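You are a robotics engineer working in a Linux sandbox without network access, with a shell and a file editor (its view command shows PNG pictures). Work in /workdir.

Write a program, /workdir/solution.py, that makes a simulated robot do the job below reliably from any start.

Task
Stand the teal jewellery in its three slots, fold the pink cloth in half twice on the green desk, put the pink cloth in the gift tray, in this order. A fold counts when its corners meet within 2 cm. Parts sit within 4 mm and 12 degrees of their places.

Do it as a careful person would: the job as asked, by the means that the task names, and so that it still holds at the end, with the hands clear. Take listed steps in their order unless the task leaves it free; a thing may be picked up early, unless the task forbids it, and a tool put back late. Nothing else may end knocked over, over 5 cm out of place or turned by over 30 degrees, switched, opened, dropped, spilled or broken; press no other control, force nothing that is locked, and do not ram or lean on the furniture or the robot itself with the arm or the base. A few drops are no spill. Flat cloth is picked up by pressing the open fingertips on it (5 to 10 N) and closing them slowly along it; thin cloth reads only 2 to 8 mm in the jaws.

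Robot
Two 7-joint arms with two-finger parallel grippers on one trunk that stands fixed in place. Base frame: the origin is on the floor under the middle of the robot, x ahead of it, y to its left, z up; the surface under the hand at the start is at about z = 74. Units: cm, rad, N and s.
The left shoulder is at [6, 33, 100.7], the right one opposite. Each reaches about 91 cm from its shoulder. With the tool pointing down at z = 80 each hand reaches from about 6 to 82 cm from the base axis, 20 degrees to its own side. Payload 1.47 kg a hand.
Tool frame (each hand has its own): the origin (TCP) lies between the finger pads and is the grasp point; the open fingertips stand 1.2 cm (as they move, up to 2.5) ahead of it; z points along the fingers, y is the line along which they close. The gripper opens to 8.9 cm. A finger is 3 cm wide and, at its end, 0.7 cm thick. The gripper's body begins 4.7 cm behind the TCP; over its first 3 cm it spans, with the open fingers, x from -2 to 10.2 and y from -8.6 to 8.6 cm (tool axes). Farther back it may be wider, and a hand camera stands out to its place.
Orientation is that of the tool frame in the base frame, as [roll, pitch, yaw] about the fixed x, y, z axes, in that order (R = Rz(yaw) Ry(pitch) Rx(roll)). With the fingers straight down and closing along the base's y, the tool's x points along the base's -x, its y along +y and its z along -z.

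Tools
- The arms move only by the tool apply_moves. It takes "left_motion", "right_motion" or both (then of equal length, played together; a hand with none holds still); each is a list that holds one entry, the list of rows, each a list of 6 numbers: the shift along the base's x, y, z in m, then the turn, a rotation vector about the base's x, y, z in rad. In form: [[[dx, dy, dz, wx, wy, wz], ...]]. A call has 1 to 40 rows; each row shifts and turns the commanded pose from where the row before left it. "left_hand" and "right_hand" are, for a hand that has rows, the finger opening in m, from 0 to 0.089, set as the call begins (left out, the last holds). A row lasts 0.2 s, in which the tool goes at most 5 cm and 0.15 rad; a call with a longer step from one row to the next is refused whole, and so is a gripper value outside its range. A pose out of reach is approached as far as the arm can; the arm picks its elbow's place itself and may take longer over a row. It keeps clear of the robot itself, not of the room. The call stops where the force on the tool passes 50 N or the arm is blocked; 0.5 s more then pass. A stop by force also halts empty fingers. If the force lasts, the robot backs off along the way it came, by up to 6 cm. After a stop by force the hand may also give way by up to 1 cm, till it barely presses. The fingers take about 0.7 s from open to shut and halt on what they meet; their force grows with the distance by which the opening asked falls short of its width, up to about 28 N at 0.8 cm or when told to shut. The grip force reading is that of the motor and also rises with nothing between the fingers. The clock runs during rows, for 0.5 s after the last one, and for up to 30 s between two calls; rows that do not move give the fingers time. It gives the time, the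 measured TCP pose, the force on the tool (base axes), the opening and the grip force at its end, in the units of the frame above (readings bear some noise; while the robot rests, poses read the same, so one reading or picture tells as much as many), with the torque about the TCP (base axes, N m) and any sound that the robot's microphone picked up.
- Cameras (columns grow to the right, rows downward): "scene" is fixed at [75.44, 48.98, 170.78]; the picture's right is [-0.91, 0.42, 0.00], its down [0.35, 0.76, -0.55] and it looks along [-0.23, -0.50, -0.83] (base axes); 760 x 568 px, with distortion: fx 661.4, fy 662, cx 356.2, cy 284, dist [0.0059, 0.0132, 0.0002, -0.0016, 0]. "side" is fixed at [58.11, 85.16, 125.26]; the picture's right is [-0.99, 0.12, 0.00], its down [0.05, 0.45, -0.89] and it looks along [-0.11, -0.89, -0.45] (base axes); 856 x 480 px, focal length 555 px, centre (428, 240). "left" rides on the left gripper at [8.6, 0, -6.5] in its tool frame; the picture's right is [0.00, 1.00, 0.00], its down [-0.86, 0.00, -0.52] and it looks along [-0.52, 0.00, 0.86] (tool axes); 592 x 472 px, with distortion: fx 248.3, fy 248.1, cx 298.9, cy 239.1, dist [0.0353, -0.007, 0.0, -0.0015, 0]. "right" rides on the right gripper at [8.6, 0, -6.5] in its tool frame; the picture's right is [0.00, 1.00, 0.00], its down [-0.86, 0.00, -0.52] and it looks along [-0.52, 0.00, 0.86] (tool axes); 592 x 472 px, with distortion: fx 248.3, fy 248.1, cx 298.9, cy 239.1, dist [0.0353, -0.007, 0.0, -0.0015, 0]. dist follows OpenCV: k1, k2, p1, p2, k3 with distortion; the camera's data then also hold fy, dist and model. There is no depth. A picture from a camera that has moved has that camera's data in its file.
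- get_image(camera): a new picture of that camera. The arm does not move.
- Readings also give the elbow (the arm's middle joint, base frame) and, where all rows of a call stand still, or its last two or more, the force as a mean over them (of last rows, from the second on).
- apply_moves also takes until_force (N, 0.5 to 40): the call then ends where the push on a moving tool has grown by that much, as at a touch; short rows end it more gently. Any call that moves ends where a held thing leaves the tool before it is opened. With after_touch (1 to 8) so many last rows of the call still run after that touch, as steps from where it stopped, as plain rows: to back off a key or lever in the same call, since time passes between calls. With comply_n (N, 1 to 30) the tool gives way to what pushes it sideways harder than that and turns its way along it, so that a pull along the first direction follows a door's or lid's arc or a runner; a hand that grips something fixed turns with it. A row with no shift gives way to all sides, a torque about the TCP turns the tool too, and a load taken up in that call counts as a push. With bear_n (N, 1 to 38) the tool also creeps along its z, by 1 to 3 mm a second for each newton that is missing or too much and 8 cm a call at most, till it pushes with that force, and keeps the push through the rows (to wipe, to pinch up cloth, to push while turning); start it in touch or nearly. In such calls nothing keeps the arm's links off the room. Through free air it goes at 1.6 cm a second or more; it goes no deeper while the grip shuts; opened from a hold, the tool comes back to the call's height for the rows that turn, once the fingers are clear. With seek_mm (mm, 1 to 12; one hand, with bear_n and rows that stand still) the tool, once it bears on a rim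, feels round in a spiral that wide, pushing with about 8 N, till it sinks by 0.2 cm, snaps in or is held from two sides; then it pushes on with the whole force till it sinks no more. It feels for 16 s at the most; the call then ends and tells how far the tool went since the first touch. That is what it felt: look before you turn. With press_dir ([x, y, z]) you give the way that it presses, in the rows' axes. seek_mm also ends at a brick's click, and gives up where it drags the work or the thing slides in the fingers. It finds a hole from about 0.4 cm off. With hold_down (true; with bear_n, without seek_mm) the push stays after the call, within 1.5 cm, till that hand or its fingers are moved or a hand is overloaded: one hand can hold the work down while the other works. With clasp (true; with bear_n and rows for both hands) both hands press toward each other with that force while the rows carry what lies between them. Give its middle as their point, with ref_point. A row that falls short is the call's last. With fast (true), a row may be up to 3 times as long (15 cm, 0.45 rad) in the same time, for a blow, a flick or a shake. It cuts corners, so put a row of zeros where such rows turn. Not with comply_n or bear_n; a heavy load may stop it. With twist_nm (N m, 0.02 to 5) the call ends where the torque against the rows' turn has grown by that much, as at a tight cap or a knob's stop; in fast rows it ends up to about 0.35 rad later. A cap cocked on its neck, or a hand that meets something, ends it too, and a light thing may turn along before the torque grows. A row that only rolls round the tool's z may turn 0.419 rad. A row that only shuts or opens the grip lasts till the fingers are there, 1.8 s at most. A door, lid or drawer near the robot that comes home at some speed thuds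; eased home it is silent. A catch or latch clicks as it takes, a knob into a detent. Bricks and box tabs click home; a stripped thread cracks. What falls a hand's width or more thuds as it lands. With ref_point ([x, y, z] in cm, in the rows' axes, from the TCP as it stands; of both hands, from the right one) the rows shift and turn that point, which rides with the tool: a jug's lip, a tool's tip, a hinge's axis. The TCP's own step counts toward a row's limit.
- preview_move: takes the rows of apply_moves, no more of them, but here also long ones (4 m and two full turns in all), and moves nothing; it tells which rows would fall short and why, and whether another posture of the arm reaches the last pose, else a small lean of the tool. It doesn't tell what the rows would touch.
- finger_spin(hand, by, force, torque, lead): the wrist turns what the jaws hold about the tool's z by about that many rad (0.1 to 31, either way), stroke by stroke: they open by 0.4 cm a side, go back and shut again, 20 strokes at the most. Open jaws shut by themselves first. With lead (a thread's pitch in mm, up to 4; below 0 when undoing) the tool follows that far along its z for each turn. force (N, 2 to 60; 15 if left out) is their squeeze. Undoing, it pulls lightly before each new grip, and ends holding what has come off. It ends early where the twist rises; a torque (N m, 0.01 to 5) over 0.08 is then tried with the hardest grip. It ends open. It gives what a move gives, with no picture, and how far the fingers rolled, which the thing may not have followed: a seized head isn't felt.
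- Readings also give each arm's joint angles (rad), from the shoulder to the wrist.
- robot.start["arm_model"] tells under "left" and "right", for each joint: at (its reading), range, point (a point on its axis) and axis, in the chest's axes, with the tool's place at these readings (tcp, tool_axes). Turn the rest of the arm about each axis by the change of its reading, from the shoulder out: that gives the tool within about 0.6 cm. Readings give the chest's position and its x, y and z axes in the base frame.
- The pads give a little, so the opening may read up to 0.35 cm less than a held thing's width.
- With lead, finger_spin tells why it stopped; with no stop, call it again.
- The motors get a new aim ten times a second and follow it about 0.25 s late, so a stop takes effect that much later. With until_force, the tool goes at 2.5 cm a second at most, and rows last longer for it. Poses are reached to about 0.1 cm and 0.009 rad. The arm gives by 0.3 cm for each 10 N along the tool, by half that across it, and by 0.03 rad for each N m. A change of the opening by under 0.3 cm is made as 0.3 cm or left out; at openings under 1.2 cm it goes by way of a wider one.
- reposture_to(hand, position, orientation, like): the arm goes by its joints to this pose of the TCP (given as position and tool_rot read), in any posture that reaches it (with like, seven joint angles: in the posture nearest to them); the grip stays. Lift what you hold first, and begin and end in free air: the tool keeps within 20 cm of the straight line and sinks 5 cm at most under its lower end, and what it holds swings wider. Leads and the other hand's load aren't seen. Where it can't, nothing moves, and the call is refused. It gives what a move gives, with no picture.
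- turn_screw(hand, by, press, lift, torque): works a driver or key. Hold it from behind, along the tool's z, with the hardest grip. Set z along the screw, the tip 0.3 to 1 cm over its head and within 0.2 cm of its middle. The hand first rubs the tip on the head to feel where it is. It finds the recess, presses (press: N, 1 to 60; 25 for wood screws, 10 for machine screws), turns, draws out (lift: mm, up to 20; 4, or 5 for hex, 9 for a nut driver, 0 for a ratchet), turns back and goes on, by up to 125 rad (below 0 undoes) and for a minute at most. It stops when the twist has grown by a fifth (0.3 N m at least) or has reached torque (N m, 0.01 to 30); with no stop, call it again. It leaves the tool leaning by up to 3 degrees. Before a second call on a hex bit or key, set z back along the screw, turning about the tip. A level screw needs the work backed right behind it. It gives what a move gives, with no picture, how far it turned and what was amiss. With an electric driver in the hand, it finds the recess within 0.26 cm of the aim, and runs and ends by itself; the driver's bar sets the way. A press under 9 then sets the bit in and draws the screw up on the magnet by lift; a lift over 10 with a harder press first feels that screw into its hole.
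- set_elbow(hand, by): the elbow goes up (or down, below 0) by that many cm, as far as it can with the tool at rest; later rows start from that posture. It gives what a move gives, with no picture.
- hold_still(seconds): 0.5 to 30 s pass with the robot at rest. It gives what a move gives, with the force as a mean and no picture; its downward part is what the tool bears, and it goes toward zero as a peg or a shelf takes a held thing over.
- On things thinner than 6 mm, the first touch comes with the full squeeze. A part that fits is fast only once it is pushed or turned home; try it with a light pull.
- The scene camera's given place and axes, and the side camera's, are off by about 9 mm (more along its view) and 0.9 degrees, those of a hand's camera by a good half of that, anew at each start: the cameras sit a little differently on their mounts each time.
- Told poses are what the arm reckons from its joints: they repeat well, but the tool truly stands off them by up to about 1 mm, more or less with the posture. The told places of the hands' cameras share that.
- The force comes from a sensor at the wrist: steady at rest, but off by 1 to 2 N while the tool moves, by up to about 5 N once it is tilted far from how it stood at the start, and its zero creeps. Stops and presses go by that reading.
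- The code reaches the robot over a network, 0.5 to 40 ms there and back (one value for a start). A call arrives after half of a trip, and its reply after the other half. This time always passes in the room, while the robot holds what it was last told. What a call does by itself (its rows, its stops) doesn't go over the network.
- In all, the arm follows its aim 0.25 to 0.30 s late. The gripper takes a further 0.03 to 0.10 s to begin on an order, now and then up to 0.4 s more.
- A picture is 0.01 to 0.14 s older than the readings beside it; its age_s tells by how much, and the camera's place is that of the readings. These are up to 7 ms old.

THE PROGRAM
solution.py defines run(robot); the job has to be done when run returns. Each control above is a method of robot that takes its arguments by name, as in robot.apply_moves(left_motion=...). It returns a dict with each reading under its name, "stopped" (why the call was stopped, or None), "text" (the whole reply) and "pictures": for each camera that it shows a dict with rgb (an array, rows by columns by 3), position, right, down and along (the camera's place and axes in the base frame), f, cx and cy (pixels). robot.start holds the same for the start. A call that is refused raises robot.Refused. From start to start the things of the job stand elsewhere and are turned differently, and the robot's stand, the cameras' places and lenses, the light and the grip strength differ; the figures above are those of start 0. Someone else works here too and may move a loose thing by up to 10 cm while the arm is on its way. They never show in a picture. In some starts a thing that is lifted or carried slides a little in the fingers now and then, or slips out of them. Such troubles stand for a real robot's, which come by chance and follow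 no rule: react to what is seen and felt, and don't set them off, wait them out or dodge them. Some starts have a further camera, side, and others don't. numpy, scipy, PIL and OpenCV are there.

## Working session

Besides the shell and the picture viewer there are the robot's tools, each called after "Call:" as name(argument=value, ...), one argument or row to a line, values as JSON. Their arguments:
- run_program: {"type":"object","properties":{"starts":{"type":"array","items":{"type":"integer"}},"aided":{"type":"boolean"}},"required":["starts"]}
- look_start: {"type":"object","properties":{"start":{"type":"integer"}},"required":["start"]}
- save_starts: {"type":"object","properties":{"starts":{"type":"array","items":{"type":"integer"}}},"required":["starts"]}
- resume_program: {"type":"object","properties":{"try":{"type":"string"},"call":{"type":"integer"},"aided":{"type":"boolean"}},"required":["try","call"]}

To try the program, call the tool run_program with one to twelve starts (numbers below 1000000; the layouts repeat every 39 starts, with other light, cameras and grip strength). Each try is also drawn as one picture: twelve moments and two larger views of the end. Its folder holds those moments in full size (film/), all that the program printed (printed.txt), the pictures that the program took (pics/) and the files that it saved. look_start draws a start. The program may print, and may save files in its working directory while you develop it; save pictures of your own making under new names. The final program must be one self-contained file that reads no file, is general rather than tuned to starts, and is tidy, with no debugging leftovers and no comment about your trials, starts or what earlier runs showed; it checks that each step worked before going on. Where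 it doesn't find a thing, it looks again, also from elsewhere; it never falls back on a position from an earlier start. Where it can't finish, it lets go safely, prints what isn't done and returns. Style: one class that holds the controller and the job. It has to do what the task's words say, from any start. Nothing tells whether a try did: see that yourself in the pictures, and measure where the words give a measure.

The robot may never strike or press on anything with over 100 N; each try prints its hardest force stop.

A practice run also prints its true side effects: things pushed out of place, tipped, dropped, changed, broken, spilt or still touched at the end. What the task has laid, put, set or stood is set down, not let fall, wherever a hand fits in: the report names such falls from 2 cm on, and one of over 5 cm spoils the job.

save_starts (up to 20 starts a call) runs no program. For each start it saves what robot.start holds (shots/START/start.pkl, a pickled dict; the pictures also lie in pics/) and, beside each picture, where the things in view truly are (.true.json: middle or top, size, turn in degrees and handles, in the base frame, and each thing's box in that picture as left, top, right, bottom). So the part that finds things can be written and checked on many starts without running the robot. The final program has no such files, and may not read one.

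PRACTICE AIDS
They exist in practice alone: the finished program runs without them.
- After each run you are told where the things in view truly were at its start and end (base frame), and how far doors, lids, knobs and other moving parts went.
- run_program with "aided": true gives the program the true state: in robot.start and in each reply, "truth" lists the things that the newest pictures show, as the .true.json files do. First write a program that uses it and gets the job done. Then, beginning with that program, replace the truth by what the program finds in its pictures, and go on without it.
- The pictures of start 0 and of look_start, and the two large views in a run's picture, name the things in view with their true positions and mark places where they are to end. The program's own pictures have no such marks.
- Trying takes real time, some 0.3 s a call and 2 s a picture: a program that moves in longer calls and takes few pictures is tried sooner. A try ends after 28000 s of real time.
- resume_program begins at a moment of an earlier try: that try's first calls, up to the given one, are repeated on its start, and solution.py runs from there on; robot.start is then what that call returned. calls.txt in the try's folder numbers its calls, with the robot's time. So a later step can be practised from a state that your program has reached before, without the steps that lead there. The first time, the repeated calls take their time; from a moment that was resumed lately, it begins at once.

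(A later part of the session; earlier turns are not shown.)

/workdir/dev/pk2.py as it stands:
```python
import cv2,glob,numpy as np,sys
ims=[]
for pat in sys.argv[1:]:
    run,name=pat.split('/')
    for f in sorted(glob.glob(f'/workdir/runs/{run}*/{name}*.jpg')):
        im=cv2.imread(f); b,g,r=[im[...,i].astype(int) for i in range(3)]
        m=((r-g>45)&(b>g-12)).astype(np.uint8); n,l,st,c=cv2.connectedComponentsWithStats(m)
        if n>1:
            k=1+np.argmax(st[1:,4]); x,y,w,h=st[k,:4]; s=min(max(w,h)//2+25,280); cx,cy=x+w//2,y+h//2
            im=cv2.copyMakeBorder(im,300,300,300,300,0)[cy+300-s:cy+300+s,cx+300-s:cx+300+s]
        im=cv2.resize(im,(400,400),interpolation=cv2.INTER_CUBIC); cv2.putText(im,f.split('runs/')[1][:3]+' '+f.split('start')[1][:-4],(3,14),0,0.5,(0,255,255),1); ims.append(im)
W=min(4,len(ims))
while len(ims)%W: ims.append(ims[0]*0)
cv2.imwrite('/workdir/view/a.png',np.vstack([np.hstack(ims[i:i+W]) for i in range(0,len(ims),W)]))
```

```bash
cd /workdir/dev; grep -h "TRIAL\|TOP\|rror\|restore" ../runs/110*/log.txt | cut -c1-230; cd ../runs; for s in 352:c08 354:c08 360:c15 362:c10 366:c08 369:c09 373:c09 374:c06 374:c18 375:c10 386:c08; do echo -n "109_start${s%:*}/${s#*:} "; done > /tmp/l; cd ../dev; python3 pk2.py $(cat /tmp/l) 110/c02
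```

```text
 224.8 #3 TOP 1 0.49 [[32.4, 11.5, 74.1], [32.2, 10.5, 74.1], [61.6, 9.8, 74.1], [61.4, 11.4, 74.1]] [1.0, 29.4, 1.6, 29.0, 29.2, 29.2]
 244.2 #11 TRIAL B score 0.3 0.8 e [-0.1 -0. ] L [29.  29.4] in [0.9 2.2] dx1 [2.4 2.6 2.4 2.5] dx2 [0.5 0.5 0.8 0.7] d [6.5 6.4 6.3 6.2] w [0.32 0.35] F [0.7 2.4]
 277.5 #25 TOP 2 0.26 [[30.7, 14.1, 74.1], [29.9, 13.6, 74.1], [42.8, 9.1, 74.1], [43.0, 10.2, 74.1]] [0.9, 13.7, 1.1, 12.9, 13.1, 13.5]
 294.8 #34 TOP 3 0.26 [[30.7, 14.1, 74.1], [29.9, 13.6, 74.1], [42.8, 9.1, 74.1], [43.0, 10.2, 74.1]] [0.9, 13.7, 1.1, 12.9, 13.1, 13.5]
 314.3 #44 TOP 4 0.26 [[30.7, 14.1, 74.1], [29.9, 13.6, 74.1], [42.8, 9.1, 74.1], [43.0, 10.2, 74.1]] [0.9, 13.7, 1.1, 12.9, 13.1, 13.5]
```

View /workdir/view/a.png

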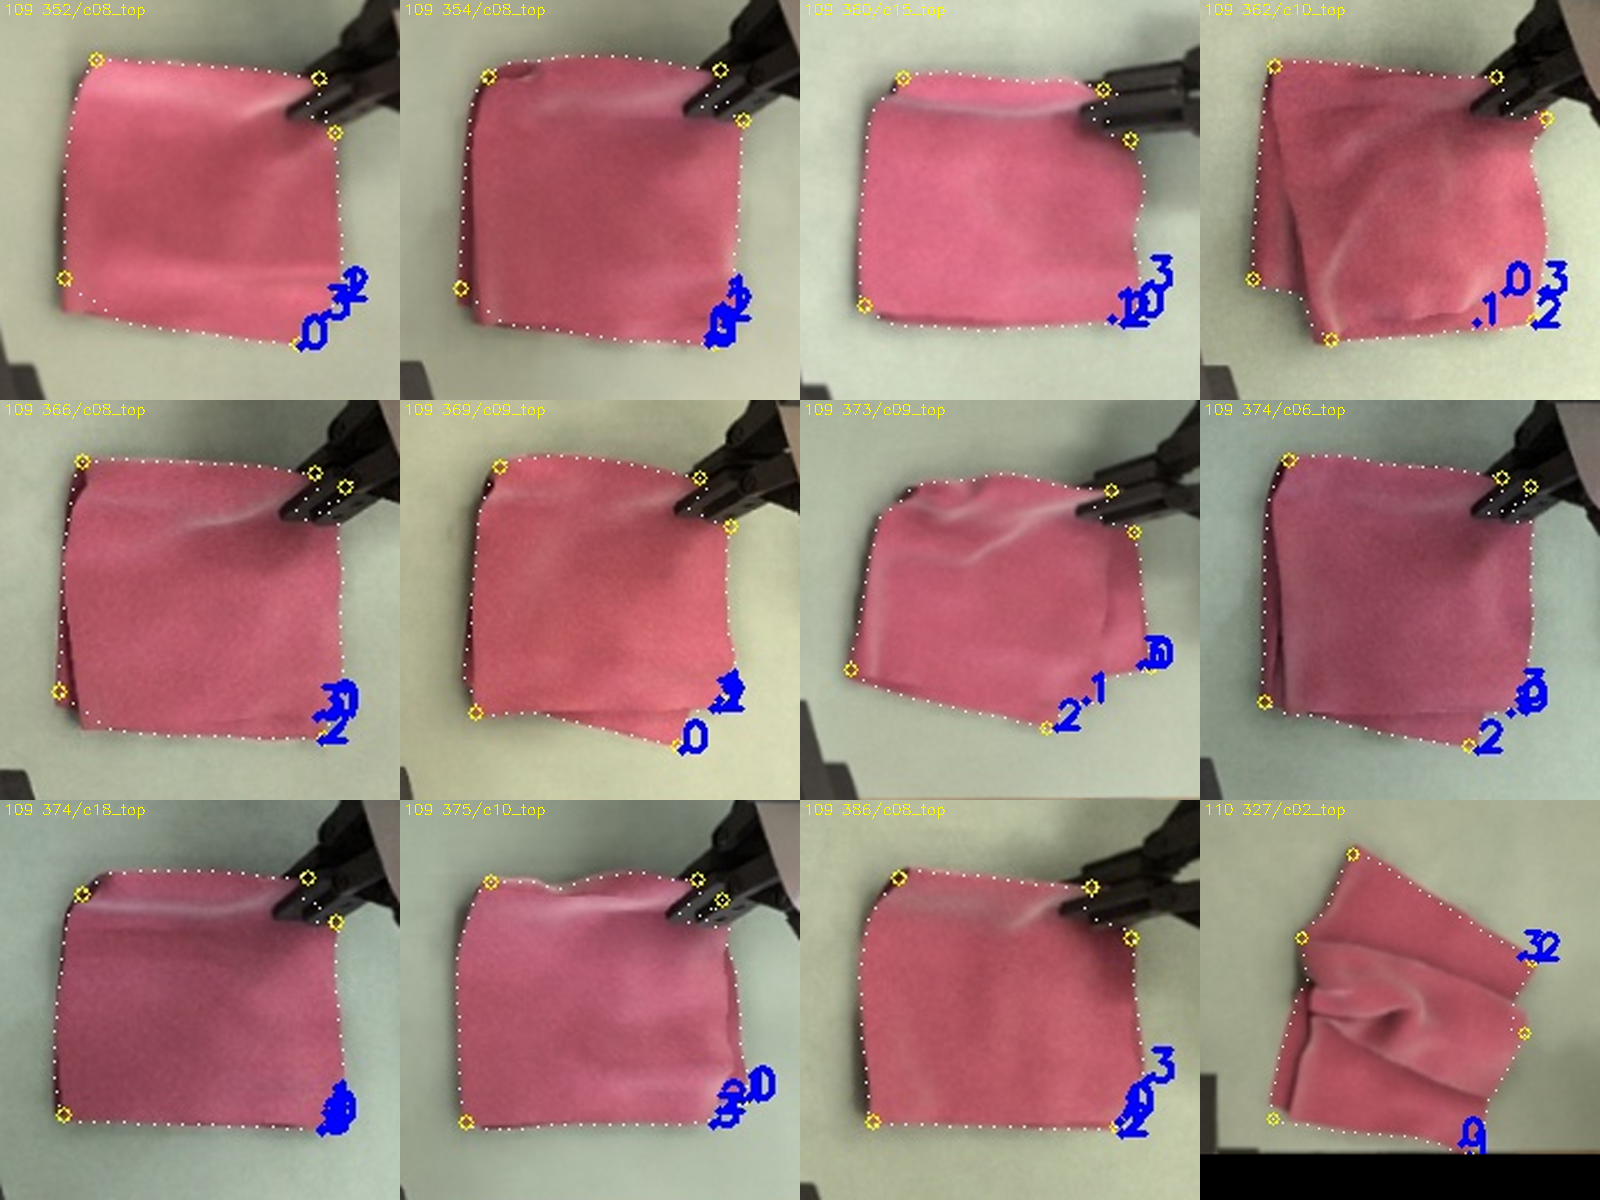

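```bash
cd /workdir; ls dev | head -100; wc dev/part_*.py; cat dev/part_cloth.py
```

```text
__pycache__
arms.pkl
ba022.pkl
build.py
cam.py
colstat.py
crop.py
hang.py
jaws.py
job.py
kin.py
lg.sh
lib.py
m.py
montage.py
off.py
old_cloth_033.py
old_cloth_058.py
old_cloth_060.py
old_cloth_062.py
old_cloth_075.py
old_cloth_079.py
old_cloth_090.py
old_cloth_103.py
part_cloth.py
part_debug.py
part_head.py
part_jewel.py
part_motion.py
part_tail.py
part_vision.py
peeks.py
pk.py
pk2.py
reach.py
rows.py
seg.py
snaps.py
t10.py
t2.py
t3.py
t4.py
t5.py
t6.py
t7.py
t8.py
t9.py
t_ba.py
t_crop.py
t_dry.py
t_f1.py
t_f2.py
t_f2b.py
t_feat.py
t_fit.py
t_fit2.py
t_fold.py
t_geo.py
t_match.py
t_mesh.py
t_occ.py
t_off.py
t_off2.py
t_out.py
t_pack.py
t_pairs.py
t_pairs2.py
t_plan.py
t_plan2.py
t_room.py
t_tips.py
t_why.py
top.py
tops.py
truth.py
variants.json
vis.py
x1.py
x10.py
x11.py
x12.py
x13.py
x14.py
x15.py
x16.py
x17.py
x18.py
x19.py
x2.py
x20.py
x21.py
x22.py
x23.py
x24.py
x25.py
x26.py
x27.py
x28.py
x29.py
x3.py
  525  3834 32240 dev/part_cloth.py
   84   721  6417 dev/part_debug.py
  177  1020  6938 dev/part_head.py
  443  2868 25097 dev/part_jewel.py
  144   806  7460 dev/part_motion.py
   35   151  1499 dev/part_tail.py
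  244  1682 14026 dev/part_vision.py
 1652 11082 93677 total

    # -------------------------------------------------------- seeing the cloth

    def free_from(self):
        """The y from which on the hands are clear of the things on the desk and of the robot's right shoulder."""
        taken = [place(self.pose[name], np.array([(-x, y, 0), (x, y, 0), (x, -y, 0), (-x, -y, 0)]))[:, 1].max()
                 for name, (x, y) in (("tray", TRAY_HALF), ("rest", REST_HALF))]
        taken += [centre[1] + PIECES[name]["radius"] * abs(axis[0]) + 8 for name, centre, axis in self.others(None)]
        return max(*taken, -22, 14 - self.pose["desk"][0] + DESK_HALF[0])

    def bench(self):
        """The middle of the front edge of the desk's free part."""
        desk = self.pose["desk"]
        return np.array([desk[0] - DESK_HALF[0], min(self.free_from() + 22, desk[1] + DESK_HALF[1] - 17), DESK_Z])

    def cloth_outline(self, views, z=DESK_Z + 0.2):
        """The outline of the cloth as all the views show it, as evenly spaced points going anticlockwise, or None."""
        desk, cell = self.pose["desk"], 0.125
        low, high = desk[:2] - DESK_HALF - 4, desk[:2] + DESK_HALF + 4
        pink, other = False, False
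        for view in views:
            _, here, free = self.from_above(view, low, high, cell, z, "pink", "free")
            pink, other = pink | here & free, other | ~here & free
        contours = cv2.findContours(grow(grow(pink & ~other, 3), -3).astype(np.uint8), cv2.RETR_EXTERNAL,
                                    cv2.CHAIN_APPROX_NONE)[0]
        contour = max(contours, key=cv2.contourArea, default=None)
        if contour is None or cv2.contourArea(contour) * cell ** 2 < 30:
            return None
        points = gaussian_filter1d(low + contour[:, 0, ::-1] * cell, 1.5, axis=0, mode="wrap")
        way = np.r_[0, np.cumsum(np.linalg.norm(np.diff(points, axis=0), axis=1))]
        even = np.arange(0, way[-1], 0.2)
        return np.c_[np.interp(even, way, points[:, 0]), np.interp(even, way, points[:, 1]), np.full(len(even), z)]

    def look_at_cloth(self):
        """The cloth's outline, looked for on the free part of the desk first."""
        if self.now["clock"] > PATIENCE:
            raise RuntimeError("the cloth does not come out neat")
        bench = self.bench()
        for left, right in ((14, -14), (14, -40), (26, -55)):
            goals = {hand: (bench + [10, aside, 31], tool(0, np.radians(29))) for hand, aside in zip(SIDE, (left, right))}
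            self.travel(goals, width=0)
            for hand in SIDE:
                if self.twisted(hand):
                    self.unwind(hand, *goals[hand])
            outline = self.cloth_outline([self.picture(hand) for hand in SIDE])
            if outline is not None and outline[:, 1].mean() > bench[1] + right - 12:
                return outline
        raise RuntimeError("the cloth was not found")

    @staticmethod
    def tips(outline):
        """Where an outline juts out, each with the direction inward and how much it looks like a corner of the cloth."""
        def bend(points):
            before, after = (heading((np.roll(outline, by, 0) - outline).T) for by in (points, -points))
            return (before - after) % (2 * np.pi), after

        (angles, onward), (fine, _) = bend(14), bend(5)
        merits = np.linalg.norm(outline - outline.mean(0), axis=1) / 5 - 1.7 * fine
        return [dict(point=outline[i], along=0.2 * i, merit=merits[i], inward=unit(onward[i] + angles[i] / 2))
                for i in np.flatnonzero((angles == minimum_filter1d(angles, 21, mode="wrap")) & (angles < 2.4))]

    @staticmethod
    def quadrangle(outline):
        """The corners at which the four sides of an outline would meet, anticlockwise from the near left one."""
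        corners = np.c_[cv2.boxPoints(cv2.minAreaRect(np.float32(outline[:, :2]))), np.full(4, DESK_Z)]
        corners = corners[np.argsort((heading((corners - corners.mean(0)).T) - np.pi / 2) % (2 * np.pi))]
        for _ in range(2):
            lines = []
            for start, end in zip(corners, np.roll(corners, -1, 0)):
                along, inward, _ = unplace((*start[:2], heading(end - start)), outline).T
                length = np.linalg.norm(end - start)
                side = (abs(along - length / 2) < 0.4 * length) & (inward < np.ptp(inward) / 4)
                points = outline[side] if side.sum() > 5 else np.array([start, end])
                dx, dy, x, y = cv2.fitLine(np.float32(points[:, :2]), cv2.DIST_L12, 0, 0.01, 0.01).ravel()
                lines.append(np.cross([x, y, 1], [x + dx, y + dy, 1]))
            meetings = np.cross(np.roll(lines, 1, 0), lines)
            corners[:, :2] = meetings[:, :2] / meetings[:, 2:]
        return corners

    def measure(self, outline, folds):
        """How much longer the outline's sides are than with so many folds, and how blunt its corners are."""
        corners = self.quadrangle(outline)
        excess = np.linalg.norm(np.roll(corners, -1, 0) - corners, axis=1) - np.tile(FOLDED[folds], 2)
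        return excess, np.linalg.norm(corners[:, None] - outline, axis=2).min(1)

    def neat(self, outline, folds):
        """Whether an outline is that of the cloth lying flat, folded so many times with its corners together."""
        excess, blunt = self.measure(outline, folds)
        self.note("NEAT", folds, excess, blunt)
        return excess.min() > -1.6 and excess.max() < 1.6 and blunt.max() < (1.25 if folds == 0 else 1.8)

    # -------------------------------------------------------- holding the cloth

    def leaning(self, hand, point, facing, toward=None, swing=0 * UP, most=70):
        """The tool pose with its fingertips at a point and swung as wished, leaning on `toward` as its reach asks."""
        toward = bearing(hand, point) if toward is None else toward
        swings = (swing + tilt * unit(toward) for tilt in np.radians(range(0, most + 1, 5)))
        options = (tool(facing, np.linalg.norm(swing), heading(swing)) for swing in swings)
        axes = max(options, key=lambda axes: min(self.spare(hand, point - TIP * axes[:, 2], axes, 4), 2.5))
        return point - TIP * axes[:, 2], axes

    def unhindered(self, position, axes, opening):
        """Whether the hand, with its fingertips on the cloth, is over the desk and clear of what stands there."""
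        tips = position + np.array([(x, y * opening / 2, TIP) for x in (-FINGER, FINGER) for y in (-1, 0, 1)]) @ axes.T
        body = position + hull(opening) @ axes.T
        return (self.on_desk(tips, 0.3).all() and (tips[:, 2] - self.ground(None, tips, 1.3)).min() > -1
                and (body[:, 2] - self.ground(None, body, 3)).min() > 0.5)

    def plan_pinch(self, hand, point, facing, lean=0, freedom=(0, 20, -20, 40, -40, 60, -60)):
        """A tool pose that pinches a point with both fingers alike, facing as nearly as it can as wished, or None."""
        point = at(point, self.ground(None, point[None])[0])
        for facing in facing + np.radians(freedom):
            toward = facing if np.cos(facing - bearing(hand, point)) > 0 else facing + np.pi
            pose = tips_on(point, self.leaning(hand, point, facing, toward, lean * unit(facing), 35)[1])
            if self.spare(hand, *pose, 5) > 0.8 and self.unhindered(*pose, 5):
                return pose
        return None

    def fingertips(self, hand):
        return self.position(hand) + TIP * self.axes(hand)[:, 2]

    def holding(self, hands=SIDE):
        return [hand for hand in hands if 0.11 < self.opening(hand) < 1.8]

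    def press(self, poses, push):
        """Lower the fingertips onto the cloth and bear on it; the options that keep the push up."""
        self.move({hand: [(p + (tip_at(self.opening(hand)) - TIP + 0.3) * UP, axes)] for hand, (p, axes) in poses.items()},
                  step=0.5, until_force=3)
        pressing = dict(bear_n=push, press_dir=[0, 0, -1])
        self.grip(poses, None, **pressing)
        return pressing

    def hover(self, poses, *heights):
        """Bring the hands down through heights above tool poses; true if they get there."""
        self.move({hand: [(p + height * UP, axes) for height in heights] for hand, (p, axes) in poses.items()}, step=2)
        return all(self.arrived(hand, p + heights[-1] * UP, 0.8) for hand, (p, _) in poses.items())

    @staticmethod
    def outward(places):
        """For each hand the level direction away from the other one, if there is another."""
        middle = np.mean(list(places.values()), 0)
        return {hand: (len(places) - 1) * unit(heading(point - middle)) for hand, point in places.items()}

    def pinch(self, poses, opening, push, gather=0, narrow=0):
        """Press the open fingertips on the cloth, shut them along it and lift a little; the hands that hold it.

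        Two hands first slide toward each other by `gather`, which leaves cloth for their inner fingers to take up.
        From the opening `narrow` on, the fingers shut clear of the desk, on the faces of the ridge they have raised.
        """
        outward = self.outward({hand: p for hand, (p, _) in poses.items()})
        self.travel({hand: (p + 9 * UP + 4 * outward[hand], axes) for hand, (p, axes) in poses.items()}, width=opening)
        if self.hover(poses, 5, 1.2):
            pressing = self.press(poses, push)
            if gather:
                self.move({hand: [(self.position(hand) - gather * outward[hand], None)] for hand in poses},
                          step=0.7, **pressing)
            self.grip(poses, narrow, rows=1, **pressing)
            self.note("shut", *map(self.opening, poses))
            if narrow:
                self.peek()
                if self.V['up']:
                    self.move({hand: [(self.position(hand) + self.V['up'] * UP, None)] for hand in poses})
                    self.grip(poses, 0, rows=1)
                else:
                    self.grip(poses, None, **dict(pressing, bear_n=1))
                    self.grip(poses, 0, rows=1)
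                self.peek()
        self.move({hand: [(at(self.position(hand) - 0.4 * (not narrow) * outward[hand], p[2] + 2.5), None)]
                   for hand, (p, _) in poses.items()}, step=0.8)
        return [hand for hand in self.holding(poses) if self.opening(hand) > 0.17 or narrow]

    def withdraw(self, hands):
        """Let go of the cloth and lift the hands away from it and from each other."""
        if self.holding(hands):
            self.grip(hands, 4.4, rows=2)
        outward = self.outward({hand: self.position(hand) for hand in hands})
        self.move({hand: [(self.position(hand) + 4 * UP, None), (self.position(hand) + 9 * UP + 5 * way, None)]
                   for hand, way in outward.items()}, step=2.5)

    def smooth_out(self, poses, outward):
        """Bear on the cloth and slide each hand's outer finger along it, which draws ridges flat."""
        pressing = self.press(poses, 4)
        drifts = {hand: 2.4 * np.sign(axes[:, 1] @ outward[hand]) * axes[:, 1] for hand, (_, axes) in poses.items()}
        self.move({hand: [(self.position(hand) + at(drift, 0), None)] for hand, drift in drifts.items()},
                  step=0.8, width=5, **pressing)

    def carry(self, path, grips, **options):
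        """Move the hands' middle through points, each hand at its (offset, facing); true if they keep the cloth."""
        self.move({hand: [self.leaning(hand, point + offset, facing) for point in path]
                   for hand, (offset, facing) in grips.items()}, **options)
        return self.holding(grips) == list(grips)

    def pair_paths(self, stations, trail=0, slack=0):
        """Tool paths that carry both hands as one to the first station (middle, way ahead), and on through the rest."""
        left, right = (self.fingertips(hand) for hand in SIDE)
        middle, ahead = (left + right) / 2, wrap(heading(left - right) - np.pi / 2)
        first = zip(np.linspace(at(middle, stations[0][0][2]), stations[0][0], 9), np.linspace(ahead, stations[0][1], 9))
        stations, paths = [*first, *stations[1:]], {hand: [] for hand in SIDE}
        for hand in SIDE:
            swing, facing = swing_and_facing(self.axes(hand))
            offset = (self.fingertips(hand) - middle) * (1 - slack / np.linalg.norm(left - right))
            for k, (point, way) in enumerate(stations):
                turned = turn(UP * (way - ahead))
                lean = turned @ np.cross(UP, swing) - trail * min(k / 8, 1) * unit(way)
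                paths[hand].append(self.leaning(hand, point + turned @ offset, facing + way - ahead, swing=lean))
        return {hand: path[:9] for hand, path in paths.items()}, {hand: path[9:] for hand, path in paths.items()}

    # ------------------------------------------------------ spreading the cloth

    def plan_pair(self, spots):
        """Poses that pinch two spots, with the hands turned and leaning so that they clear each other, or None."""
        grips = [(0, 0), (30, 0), (-30, 0), (60, 0), (90, 0), (-60, 0), (-90, 0), (70, -20), (90, -20)]
        line = heading(spots["left"] - spots["right"])
        ahead = wrap(line - np.pi / 2)
        if abs(ahead) > (1.65 if np.linalg.norm(spots["left"] - spots["right"]) > 20.5 else 0.95):
            return None
        options = [[(rank, pose) for rank, (outward, lean) in enumerate(np.radians(grips))
                    for pose in [self.plan_pinch(hand, spots[hand], ahead + SIDE[hand] * outward, lean, [0])] if pose]
                   for hand in SIDE]
        across = np.array([unit(line + aside) for aside in np.radians([-60, -30, 0, 30, 60])]).T
        for pair in sorted(product(*options), key=lambda pair: pair[0][0] + pair[1][0]):
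            left, right = ((position + hull(4.4) @ axes.T) @ across for _, (position, axes) in pair)
            if (left.min(0) - right.max(0)).max() > (2 if abs(ahead) < 0.95 else 5):
< truncated lines 333-388 >
...each in SIDE})[other], width=3)
        self.travel({other: (HOME[other] + [0, 8 * SIDE[other], 0], tool(0))})
        start = at((min(bench[0] + 37, 79), bench[1] + 2 + 12 * SIDE[hand]), DESK_Z)
        end = at((max(bench[0] + 6, 36), bench[1] - 14 * SIDE[hand]), DESK_Z)
        grips = {hand: (0 * UP, swing_and_facing(self.axes(hand))[1])}
        if self.carry([at(self.fingertips(hand), DESK_Z + height) for height in (15, 40)], grips, step=3):
            self.lay_out(grips, [start + gone * (end - start) + height * UP
                                 for gone, height in ((0, 39), (0.15, 22), (0.5, 7))], end)

    def spread_by_two(self, middle, length):
        """Lift the cloth in both hands, pull it taut between them and lay it out; `length` of it hangs below them.

        Cloth that trails behind the hands is drawn over the desk's front edge, which combs its hem straight.
        Cloth that trails beyond them is drawn toward the robot, gently enough for the hem to land unrolled.
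        """
        left, right = (self.fingertips(hand) for hand in SIDE)
        bench, span = self.bench(), np.linalg.norm(left - right)
        if np.cross(left - right, middle - right)[2] > 0:
            high, *path, end = bench + np.array([(10, 0, length + 4), (-1.5, 0, length + 1), (-1.5, 0, 13), (10, 0, 9),
                                                 (length + 4.5, 0, 0)])
        else:
            start, end = (at((x, bench[1]), DESK_Z) for x in (min(bench[0] + 41, 87), max(bench[0] + 4.5, 31)))
            high = bench + [25, 0, 31]
            path = start + np.array([(0, 0, 26), (0, 0, 23.3), (-8, 0, 21.4), (-15, 0, 19.5), (-21, 0, 15.5)])
        self.move(self.pair_paths([(high, 0)], slack=np.clip(span - 19, 0, 2.5))[0], step=3)
        if len(self.holding()) < 2:
            return
        slack = self.move({hand: [(self.position(hand) + [0, SIDE[hand] * (40 - span) / 2, 0], None)] for hand in SIDE},
                          step=0.25, until_force=2.5)
        span = (self.fingertips("left") - self.fingertips("right"))[1] - 0.8
        self.note("span", span, self.force("left"), self.force("right"))
        if slack or span < 14.5:
            self.grip([min(SIDE, key=self.opening)], 3)
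        if len(self.holding()) == 2:
            self.lay_out({hand: (np.array([0, SIDE[hand] * span / 2, 0]), swing_and_facing(self.axes(hand))[1])
                          for hand in SIDE}, path, end)

    def spread(self, outline, held=(), stalls=0):
        """Take the cloth by its likeliest corners, or if stuck by one, and lay it out anew; where it was let go.

        The narrower the pinch, the likelier it takes only one of several layers.
        """
        shown = self.shown(outline)
        inset, opening = 3.4 if shown > 0.6 else 2.4, 4.6 if shown > 0.85 else 4 - 0.35 * min(stalls, 2)
        stuck = stalls % 5 == 4 and shown < 0.6
        poses = not stuck and self.choose_pair(outline, held, inset) or self.choose_spot(outline)
        self.go_home(*(hand for hand in SIDE if hand not in poses))
        span = np.linalg.norm(np.ptp([position for position, _ in poses.values()], axis=0))
        self.note("opening", opening)
        hands = self.pinch(poses, opening, 8, 2 * (span > 21 and shown > 0.6))
        for hand, (position, axes) in poses.items():
            if hand not in hands:
                self.pinch({hand: (position + 0.8 * unit(heading(outline.mean(0) - position)), axes)}, 4.6, 12)
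        if self.holding(poses) == list(poses):
            if len(poses) == 2:
                self.spread_by_two(outline.mean(0), 30 - inset)
            if len(self.holding(poses)) == 1:
                self.spread_by_one(*self.holding(poses))
        held = [at(self.fingertips(hand), DESK_Z) for hand in poses]
        self.withdraw(list(poses))
        return held

    def mend(self, outline, blunt):
        """Roll out the corners that are turned under, by pressing their arches down and inward."""
        corners = self.quadrangle(outline)
        for corner, lacking in zip(corners, blunt):
            inward = unit(heading(corners.mean(0) - corner))
            for hand in sorted(SIDE, key=lambda hand: np.linalg.norm(corner - SHOULDER[hand])) * int(lacking > 1.1):
                facing = nearest_facing(inward, bearing(hand, corner))
                pose = self.plan_pinch(hand, corner + (lacking + 1.5) * inward, facing)
                if pose:
                    self.go_home(*(other for other in SIDE if other != hand))
                    path = [(pose[0] - back * inward + height * UP, pose[1])
                            for back, height in ((3, 7), (3, 2.4), (1.8, 1.6), (0.8, 1.1), (0, 0.4))]
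                    self.travel({hand: path[0]}, width=0.3)
                    self.go(hand, *path[1:], step=1)
                    self.peek()
                    self.smooth_out({hand: pose}, {hand: -inward})
                    self.withdraw([hand])
                    break

    @staticmethod
    def shown(outline):
        return cv2.contourArea(np.float32(outline[:, :2])) / CLOTH ** 2

    def flatten(self, outline):
        """Lay the cloth out over and over till it lies open and flat; its outline."""
        held, best, stalls, mended = [], 0, 0, False
        while not self.neat(outline, 0):
            shown, (excess, blunt) = self.shown(outline), self.measure(outline, 0)
            mended = not mended and shown > 0.92 and excess.min() > -2.2 and 1.1 < blunt.max() < 2.6
            if mended:
                self.note("mend", blunt)
                self.mend(outline, blunt)
            else:
                stalls = 0 if shown > best + 0.07 or shown < best - 0.3 else stalls + 1
                held, best = self.spread(outline, held, stalls), best if stalls else shown
            outline = self.look_at_cloth()
        return outline

    # -------------------------------------------------------- folding the cloth

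    def draw_down(self, approach, paths):
        """Bring the hanging cloth into place, let it come to rest and draw it down along tool paths."""
        self.move(approach, step=2.5)
        self.call("hold_still", seconds=0.5)
        self.peek()
        self.move(paths, step=1.8)
        self.peek()

    def brush_off(self, hands, beyond):
        """Let go of a crease and move on past it, so that the rear finger lays it over forward."""
        self.grip(hands, 2.3)
        self.move({hand: [(self.position(hand) + beyond + step, None)
                          for step in (0, 5 * UP, [0, 7 * SIDE[hand] * (len(hands) - 1), 12])] for hand in hands}, step=1.8)

    def stretch(self, corners):
        """Bear on the cloth near both ends of each side and slide the hands apart, which draws its last ridges flat."""
        spots = corners + self.V['si'] * (corners.mean(0) - corners)
        for pair in self.V['sides']:
            ends = dict(zip(SIDE, spots[list(pair)]))
            poses = {hand: tips_on(end, self.leaning(hand, end, SIDE[hand] * np.pi / 4, most=45)[1]) for hand, end in ends.items()}
            if all(self.spare(hand, *pose, 0) > 0.5 and self.unhindered(*pose, 0) for hand, pose in poses.items()):
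                self.travel({hand: (p + 5 * UP, axes) for hand, (p, axes) in poses.items()}, width=0)
                self.hover(poses, 1.2)
                pressing = self.press(poses, self.V['sp'])
                self.move({hand: [(self.position(hand) + self.V['sd'] * way, None)] for hand, way in self.outward(ends).items()},
                          step=0.5, **pressing)
                self.move({hand: [(self.position(hand) + 5 * UP, None)] for hand in SIDE}, step=2)
                self.peek()
            else: self.note('SKIP', pair)

    def plan_across(self, corners, grips):
        """Poses that pinch the middles of the left and right sides, with each hand at its (inset, facing, lean), or None."""
        ends = dict(left=(corners[0] + corners[3]) / 2, right=(corners[1] + corners[2]) / 2)
        line = unit(heading(ends["left"] - ends["right"]))
        poses = {hand: self.plan_pinch(hand, ends[hand] - SIDE[hand] * inset * line, heading(facing * line), lean,
                                       (0, 10, -10, 20, -20)) for hand, (inset, facing, lean) in zip(SIDE, grips)}
        return None if None in poses.values() else poses

    def first_fold(self, corners):
        """Lift the cloth by the middles of two hems, turn it a quarter and draw it down to the left, doubled."""
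        poses = self.plan_across(corners, [(2.3, 1, 0), (2.3, 1, 0)])
        if poses and self.pinch(poses, 4, 7) == list(SIDE):
            left_edge = self.pose["desk"][1] + DESK_HALF[1]
            end = at((self.bench()[0] + 17, max(self.free_from() + 27, min(left_edge - 8, 18))), DESK_Z)
            stations = [(end + [0, -back, height], -np.pi / 2) for back, height in self.V['path1']]
            self.draw_down(*self.pair_paths(stations, -self.V['t1']))
            self.brush_off(SIDE, np.array([0, self.V['b1'], 0]))
        elif poses:
            self.withdraw(SIDE)
        return bool(poses)

    def tamp(self, start, end):
        """Press a crease sharp with the shut fingertips, bit by bit; the cloth lies to the left of the line."""
        along = unit(heading(end - start))
        inward, count = np.cross(UP, along), round(np.linalg.norm(end - start) / 2.9)
        facing, path = nearest_facing(inward, bearing("left", start)), []
        for point in np.linspace(start + 1.4 * along, end - 1.4 * along, count) + inward:
            position, axes = tips_on(at(point, DESK_Z), self.leaning("left", point, facing, facing, most=40)[1])
            path += [(position + back * inward + height * UP, axes) for back, height in ((1.2, 2.8), (0, 0.1), (0, 0.1), (0, 2.8))]
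        self.go_home("right")
        self.travel({"left": (path[0][0] + 3 * UP, path[0][1])}, width=0)
        self.go("left", *path, (path[-1][0] + 5 * UP, None), step=1.5)

    def second_fold(self, corners):
        """Lift the strip by the middles of its long sides and draw it over the desk's front edge, doubled.

        The right hand keeps hold, as the layers could not be picked up together again.
        """
        poses = (self.plan_across(corners, [(2, 1, -0.37), (2.4, -1, 0)])
                 or self.plan_across(corners, [(2, 1, 0), (2.4, -1, -0.37)]))
        self.locate("tray", "right")
        if poses and self.pinch(poses, self.V['w2'], 8, narrow=self.V['n2']) == list(SIDE):
            edge = at((self.bench()[0], self.free_from() + 13), DESK_Z)
            stations = [(edge + [ahead, 0, height], 0) for ahead, height in self.V['path2']]
            self.draw_down(*self.pair_paths(stations, self.V['t2'], self.V['s2']))
            self.grip(["left"], 2.3)
            self.go("left", *((self.position("left") + step, None) for step in ([0, 4, 4], [0, 12, 14])), step=1.8)
        elif poses:
            self.withdraw(SIDE)
        return bool(poses)

    def plan_packing(self):
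        """The tool path that lands the hanging cloth beside the tray and draws it over the rim, and the way that it goes."""
        tray, plans = self.pose["tray"], []
        for way, side in product(tray[2] + [0, np.pi], (1, -1)):
            frame, facing = (*place(tray, COMPARTMENT)[:2], way), way + side * (np.pi / 2 + self.V['yaw'])
            swings = [np.radians(lean) * unit(facing) - np.radians(trail) * unit(way) for *_, trail, lean in self.V['path3']]
            path = [self.leaning("right", place(frame, (gone, side * aside, DESK_Z + height)), facing, swing=swing)
                    for (gone, aside, height, *_), swing in zip(self.V['path3'], swings)]
            strain = max(np.linalg.norm(np.cross(UP, swing_and_facing(axes)[0]) - swing) for (_, axes), swing in zip(path, swings))
            spare = min(self.spare("right", *pose, 2.3) for pose in path)
            landing = self.ground(None, place(frame, np.mgrid[-26:-11:2, -7:8:2, 0:1].reshape(3, -1).T))
            twist = abs(wrap(facing - bearing("right", path[-1][0])))
            plans.append((min(spare, 1) - 2 * strain - (landing > DESK_Z).any() - twist / 20, path, way))
        self.note("plan", np.array([p[0] for p in plans]))
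        return max(plans, key=lambda plan: plan[0])[1:]

    def pack(self):
        """Lift the folded cloth by the end of its last crease and draw it into the compartment."""
        here, facing, (path, way) = self.fingertips("right"), swing_and_facing(self.axes("right"))[1], self.plan_packing()
        approach = [self.leaning("right", at(here + [-back, 0, 0], DESK_Z + height), facing, swing=lean * unit(facing))
                    for back, height, lean in ((2, 9, 0.17), (6, 22, 0.5), (6, 29, 0.5))]
        approach += [(path[0][0] + 7 * UP, path[0][1]), path[0]]
        self.draw_down({"right": approach}, {"right": path[1:]})
        self.brush_off(["right"], self.V['b3'] * unit(way))

    def packed(self):
        """Look whether the cloth lies folded in the tray's compartment."""
        self.grip(["right"], OPEN, rows=1)
        self.locate("tray", "right")
        target, views = place(self.pose["tray"], COMPARTMENT), []
        for facing in (-0.9, 0.9):
            self.travel({"right": self.viewpoint("right", target, bearing("right", target) + facing, 22)})
            views.append(self.picture("right"))
        outline = self.cloth_outline(views, COMPARTMENT[2] + 0.3)
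        if outline is None:
            return False
        inside = np.abs(unplace(self.pose["tray"], outline) - COMPARTMENT)[:, :2].max() < 10.6
        return self.neat(outline, 2) and inside

    def fold_and_pack(self):
        """Go from stage to stage, each time looking at the result, and start over where it is not neat."""
        while not self.done["put the cloth in the tray"]:
            self.done["fold the cloth twice"] = False
            self.stretch(self.quadrangle(self.flatten(self.look_at_cloth())))
            outline = self.look_at_cloth()
            if not self.neat(outline, 0):
                continue
            if not self.first_fold(self.quadrangle(outline)):
                self.spread(outline)
                continue
            outline = self.look_at_cloth()
            if self.creased(outline) and self.V['tamp']:
                self.tamp(*self.quadrangle(outline)[[3, 0]])
                outline = self.look_at_cloth()
            if self.neat(outline, 1) and self.second_fold(self.quadrangle(outline)) and self.holding(["right"]):
                self.travel({"left": (self.bench() + [8, 9, 23], tool(0, np.radians(29)))})
                self.neat(self.cloth_outline([self.picture("left")]), 2)
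                self.go_home("left")
                self.done["fold the cloth twice"] = True
                self.pack()
                self.done["put the cloth in the tray"] = self.packed()

    def creased(self, outline):
        return np.abs(self.measure(outline, 1)[0]).max() < 3.5
```

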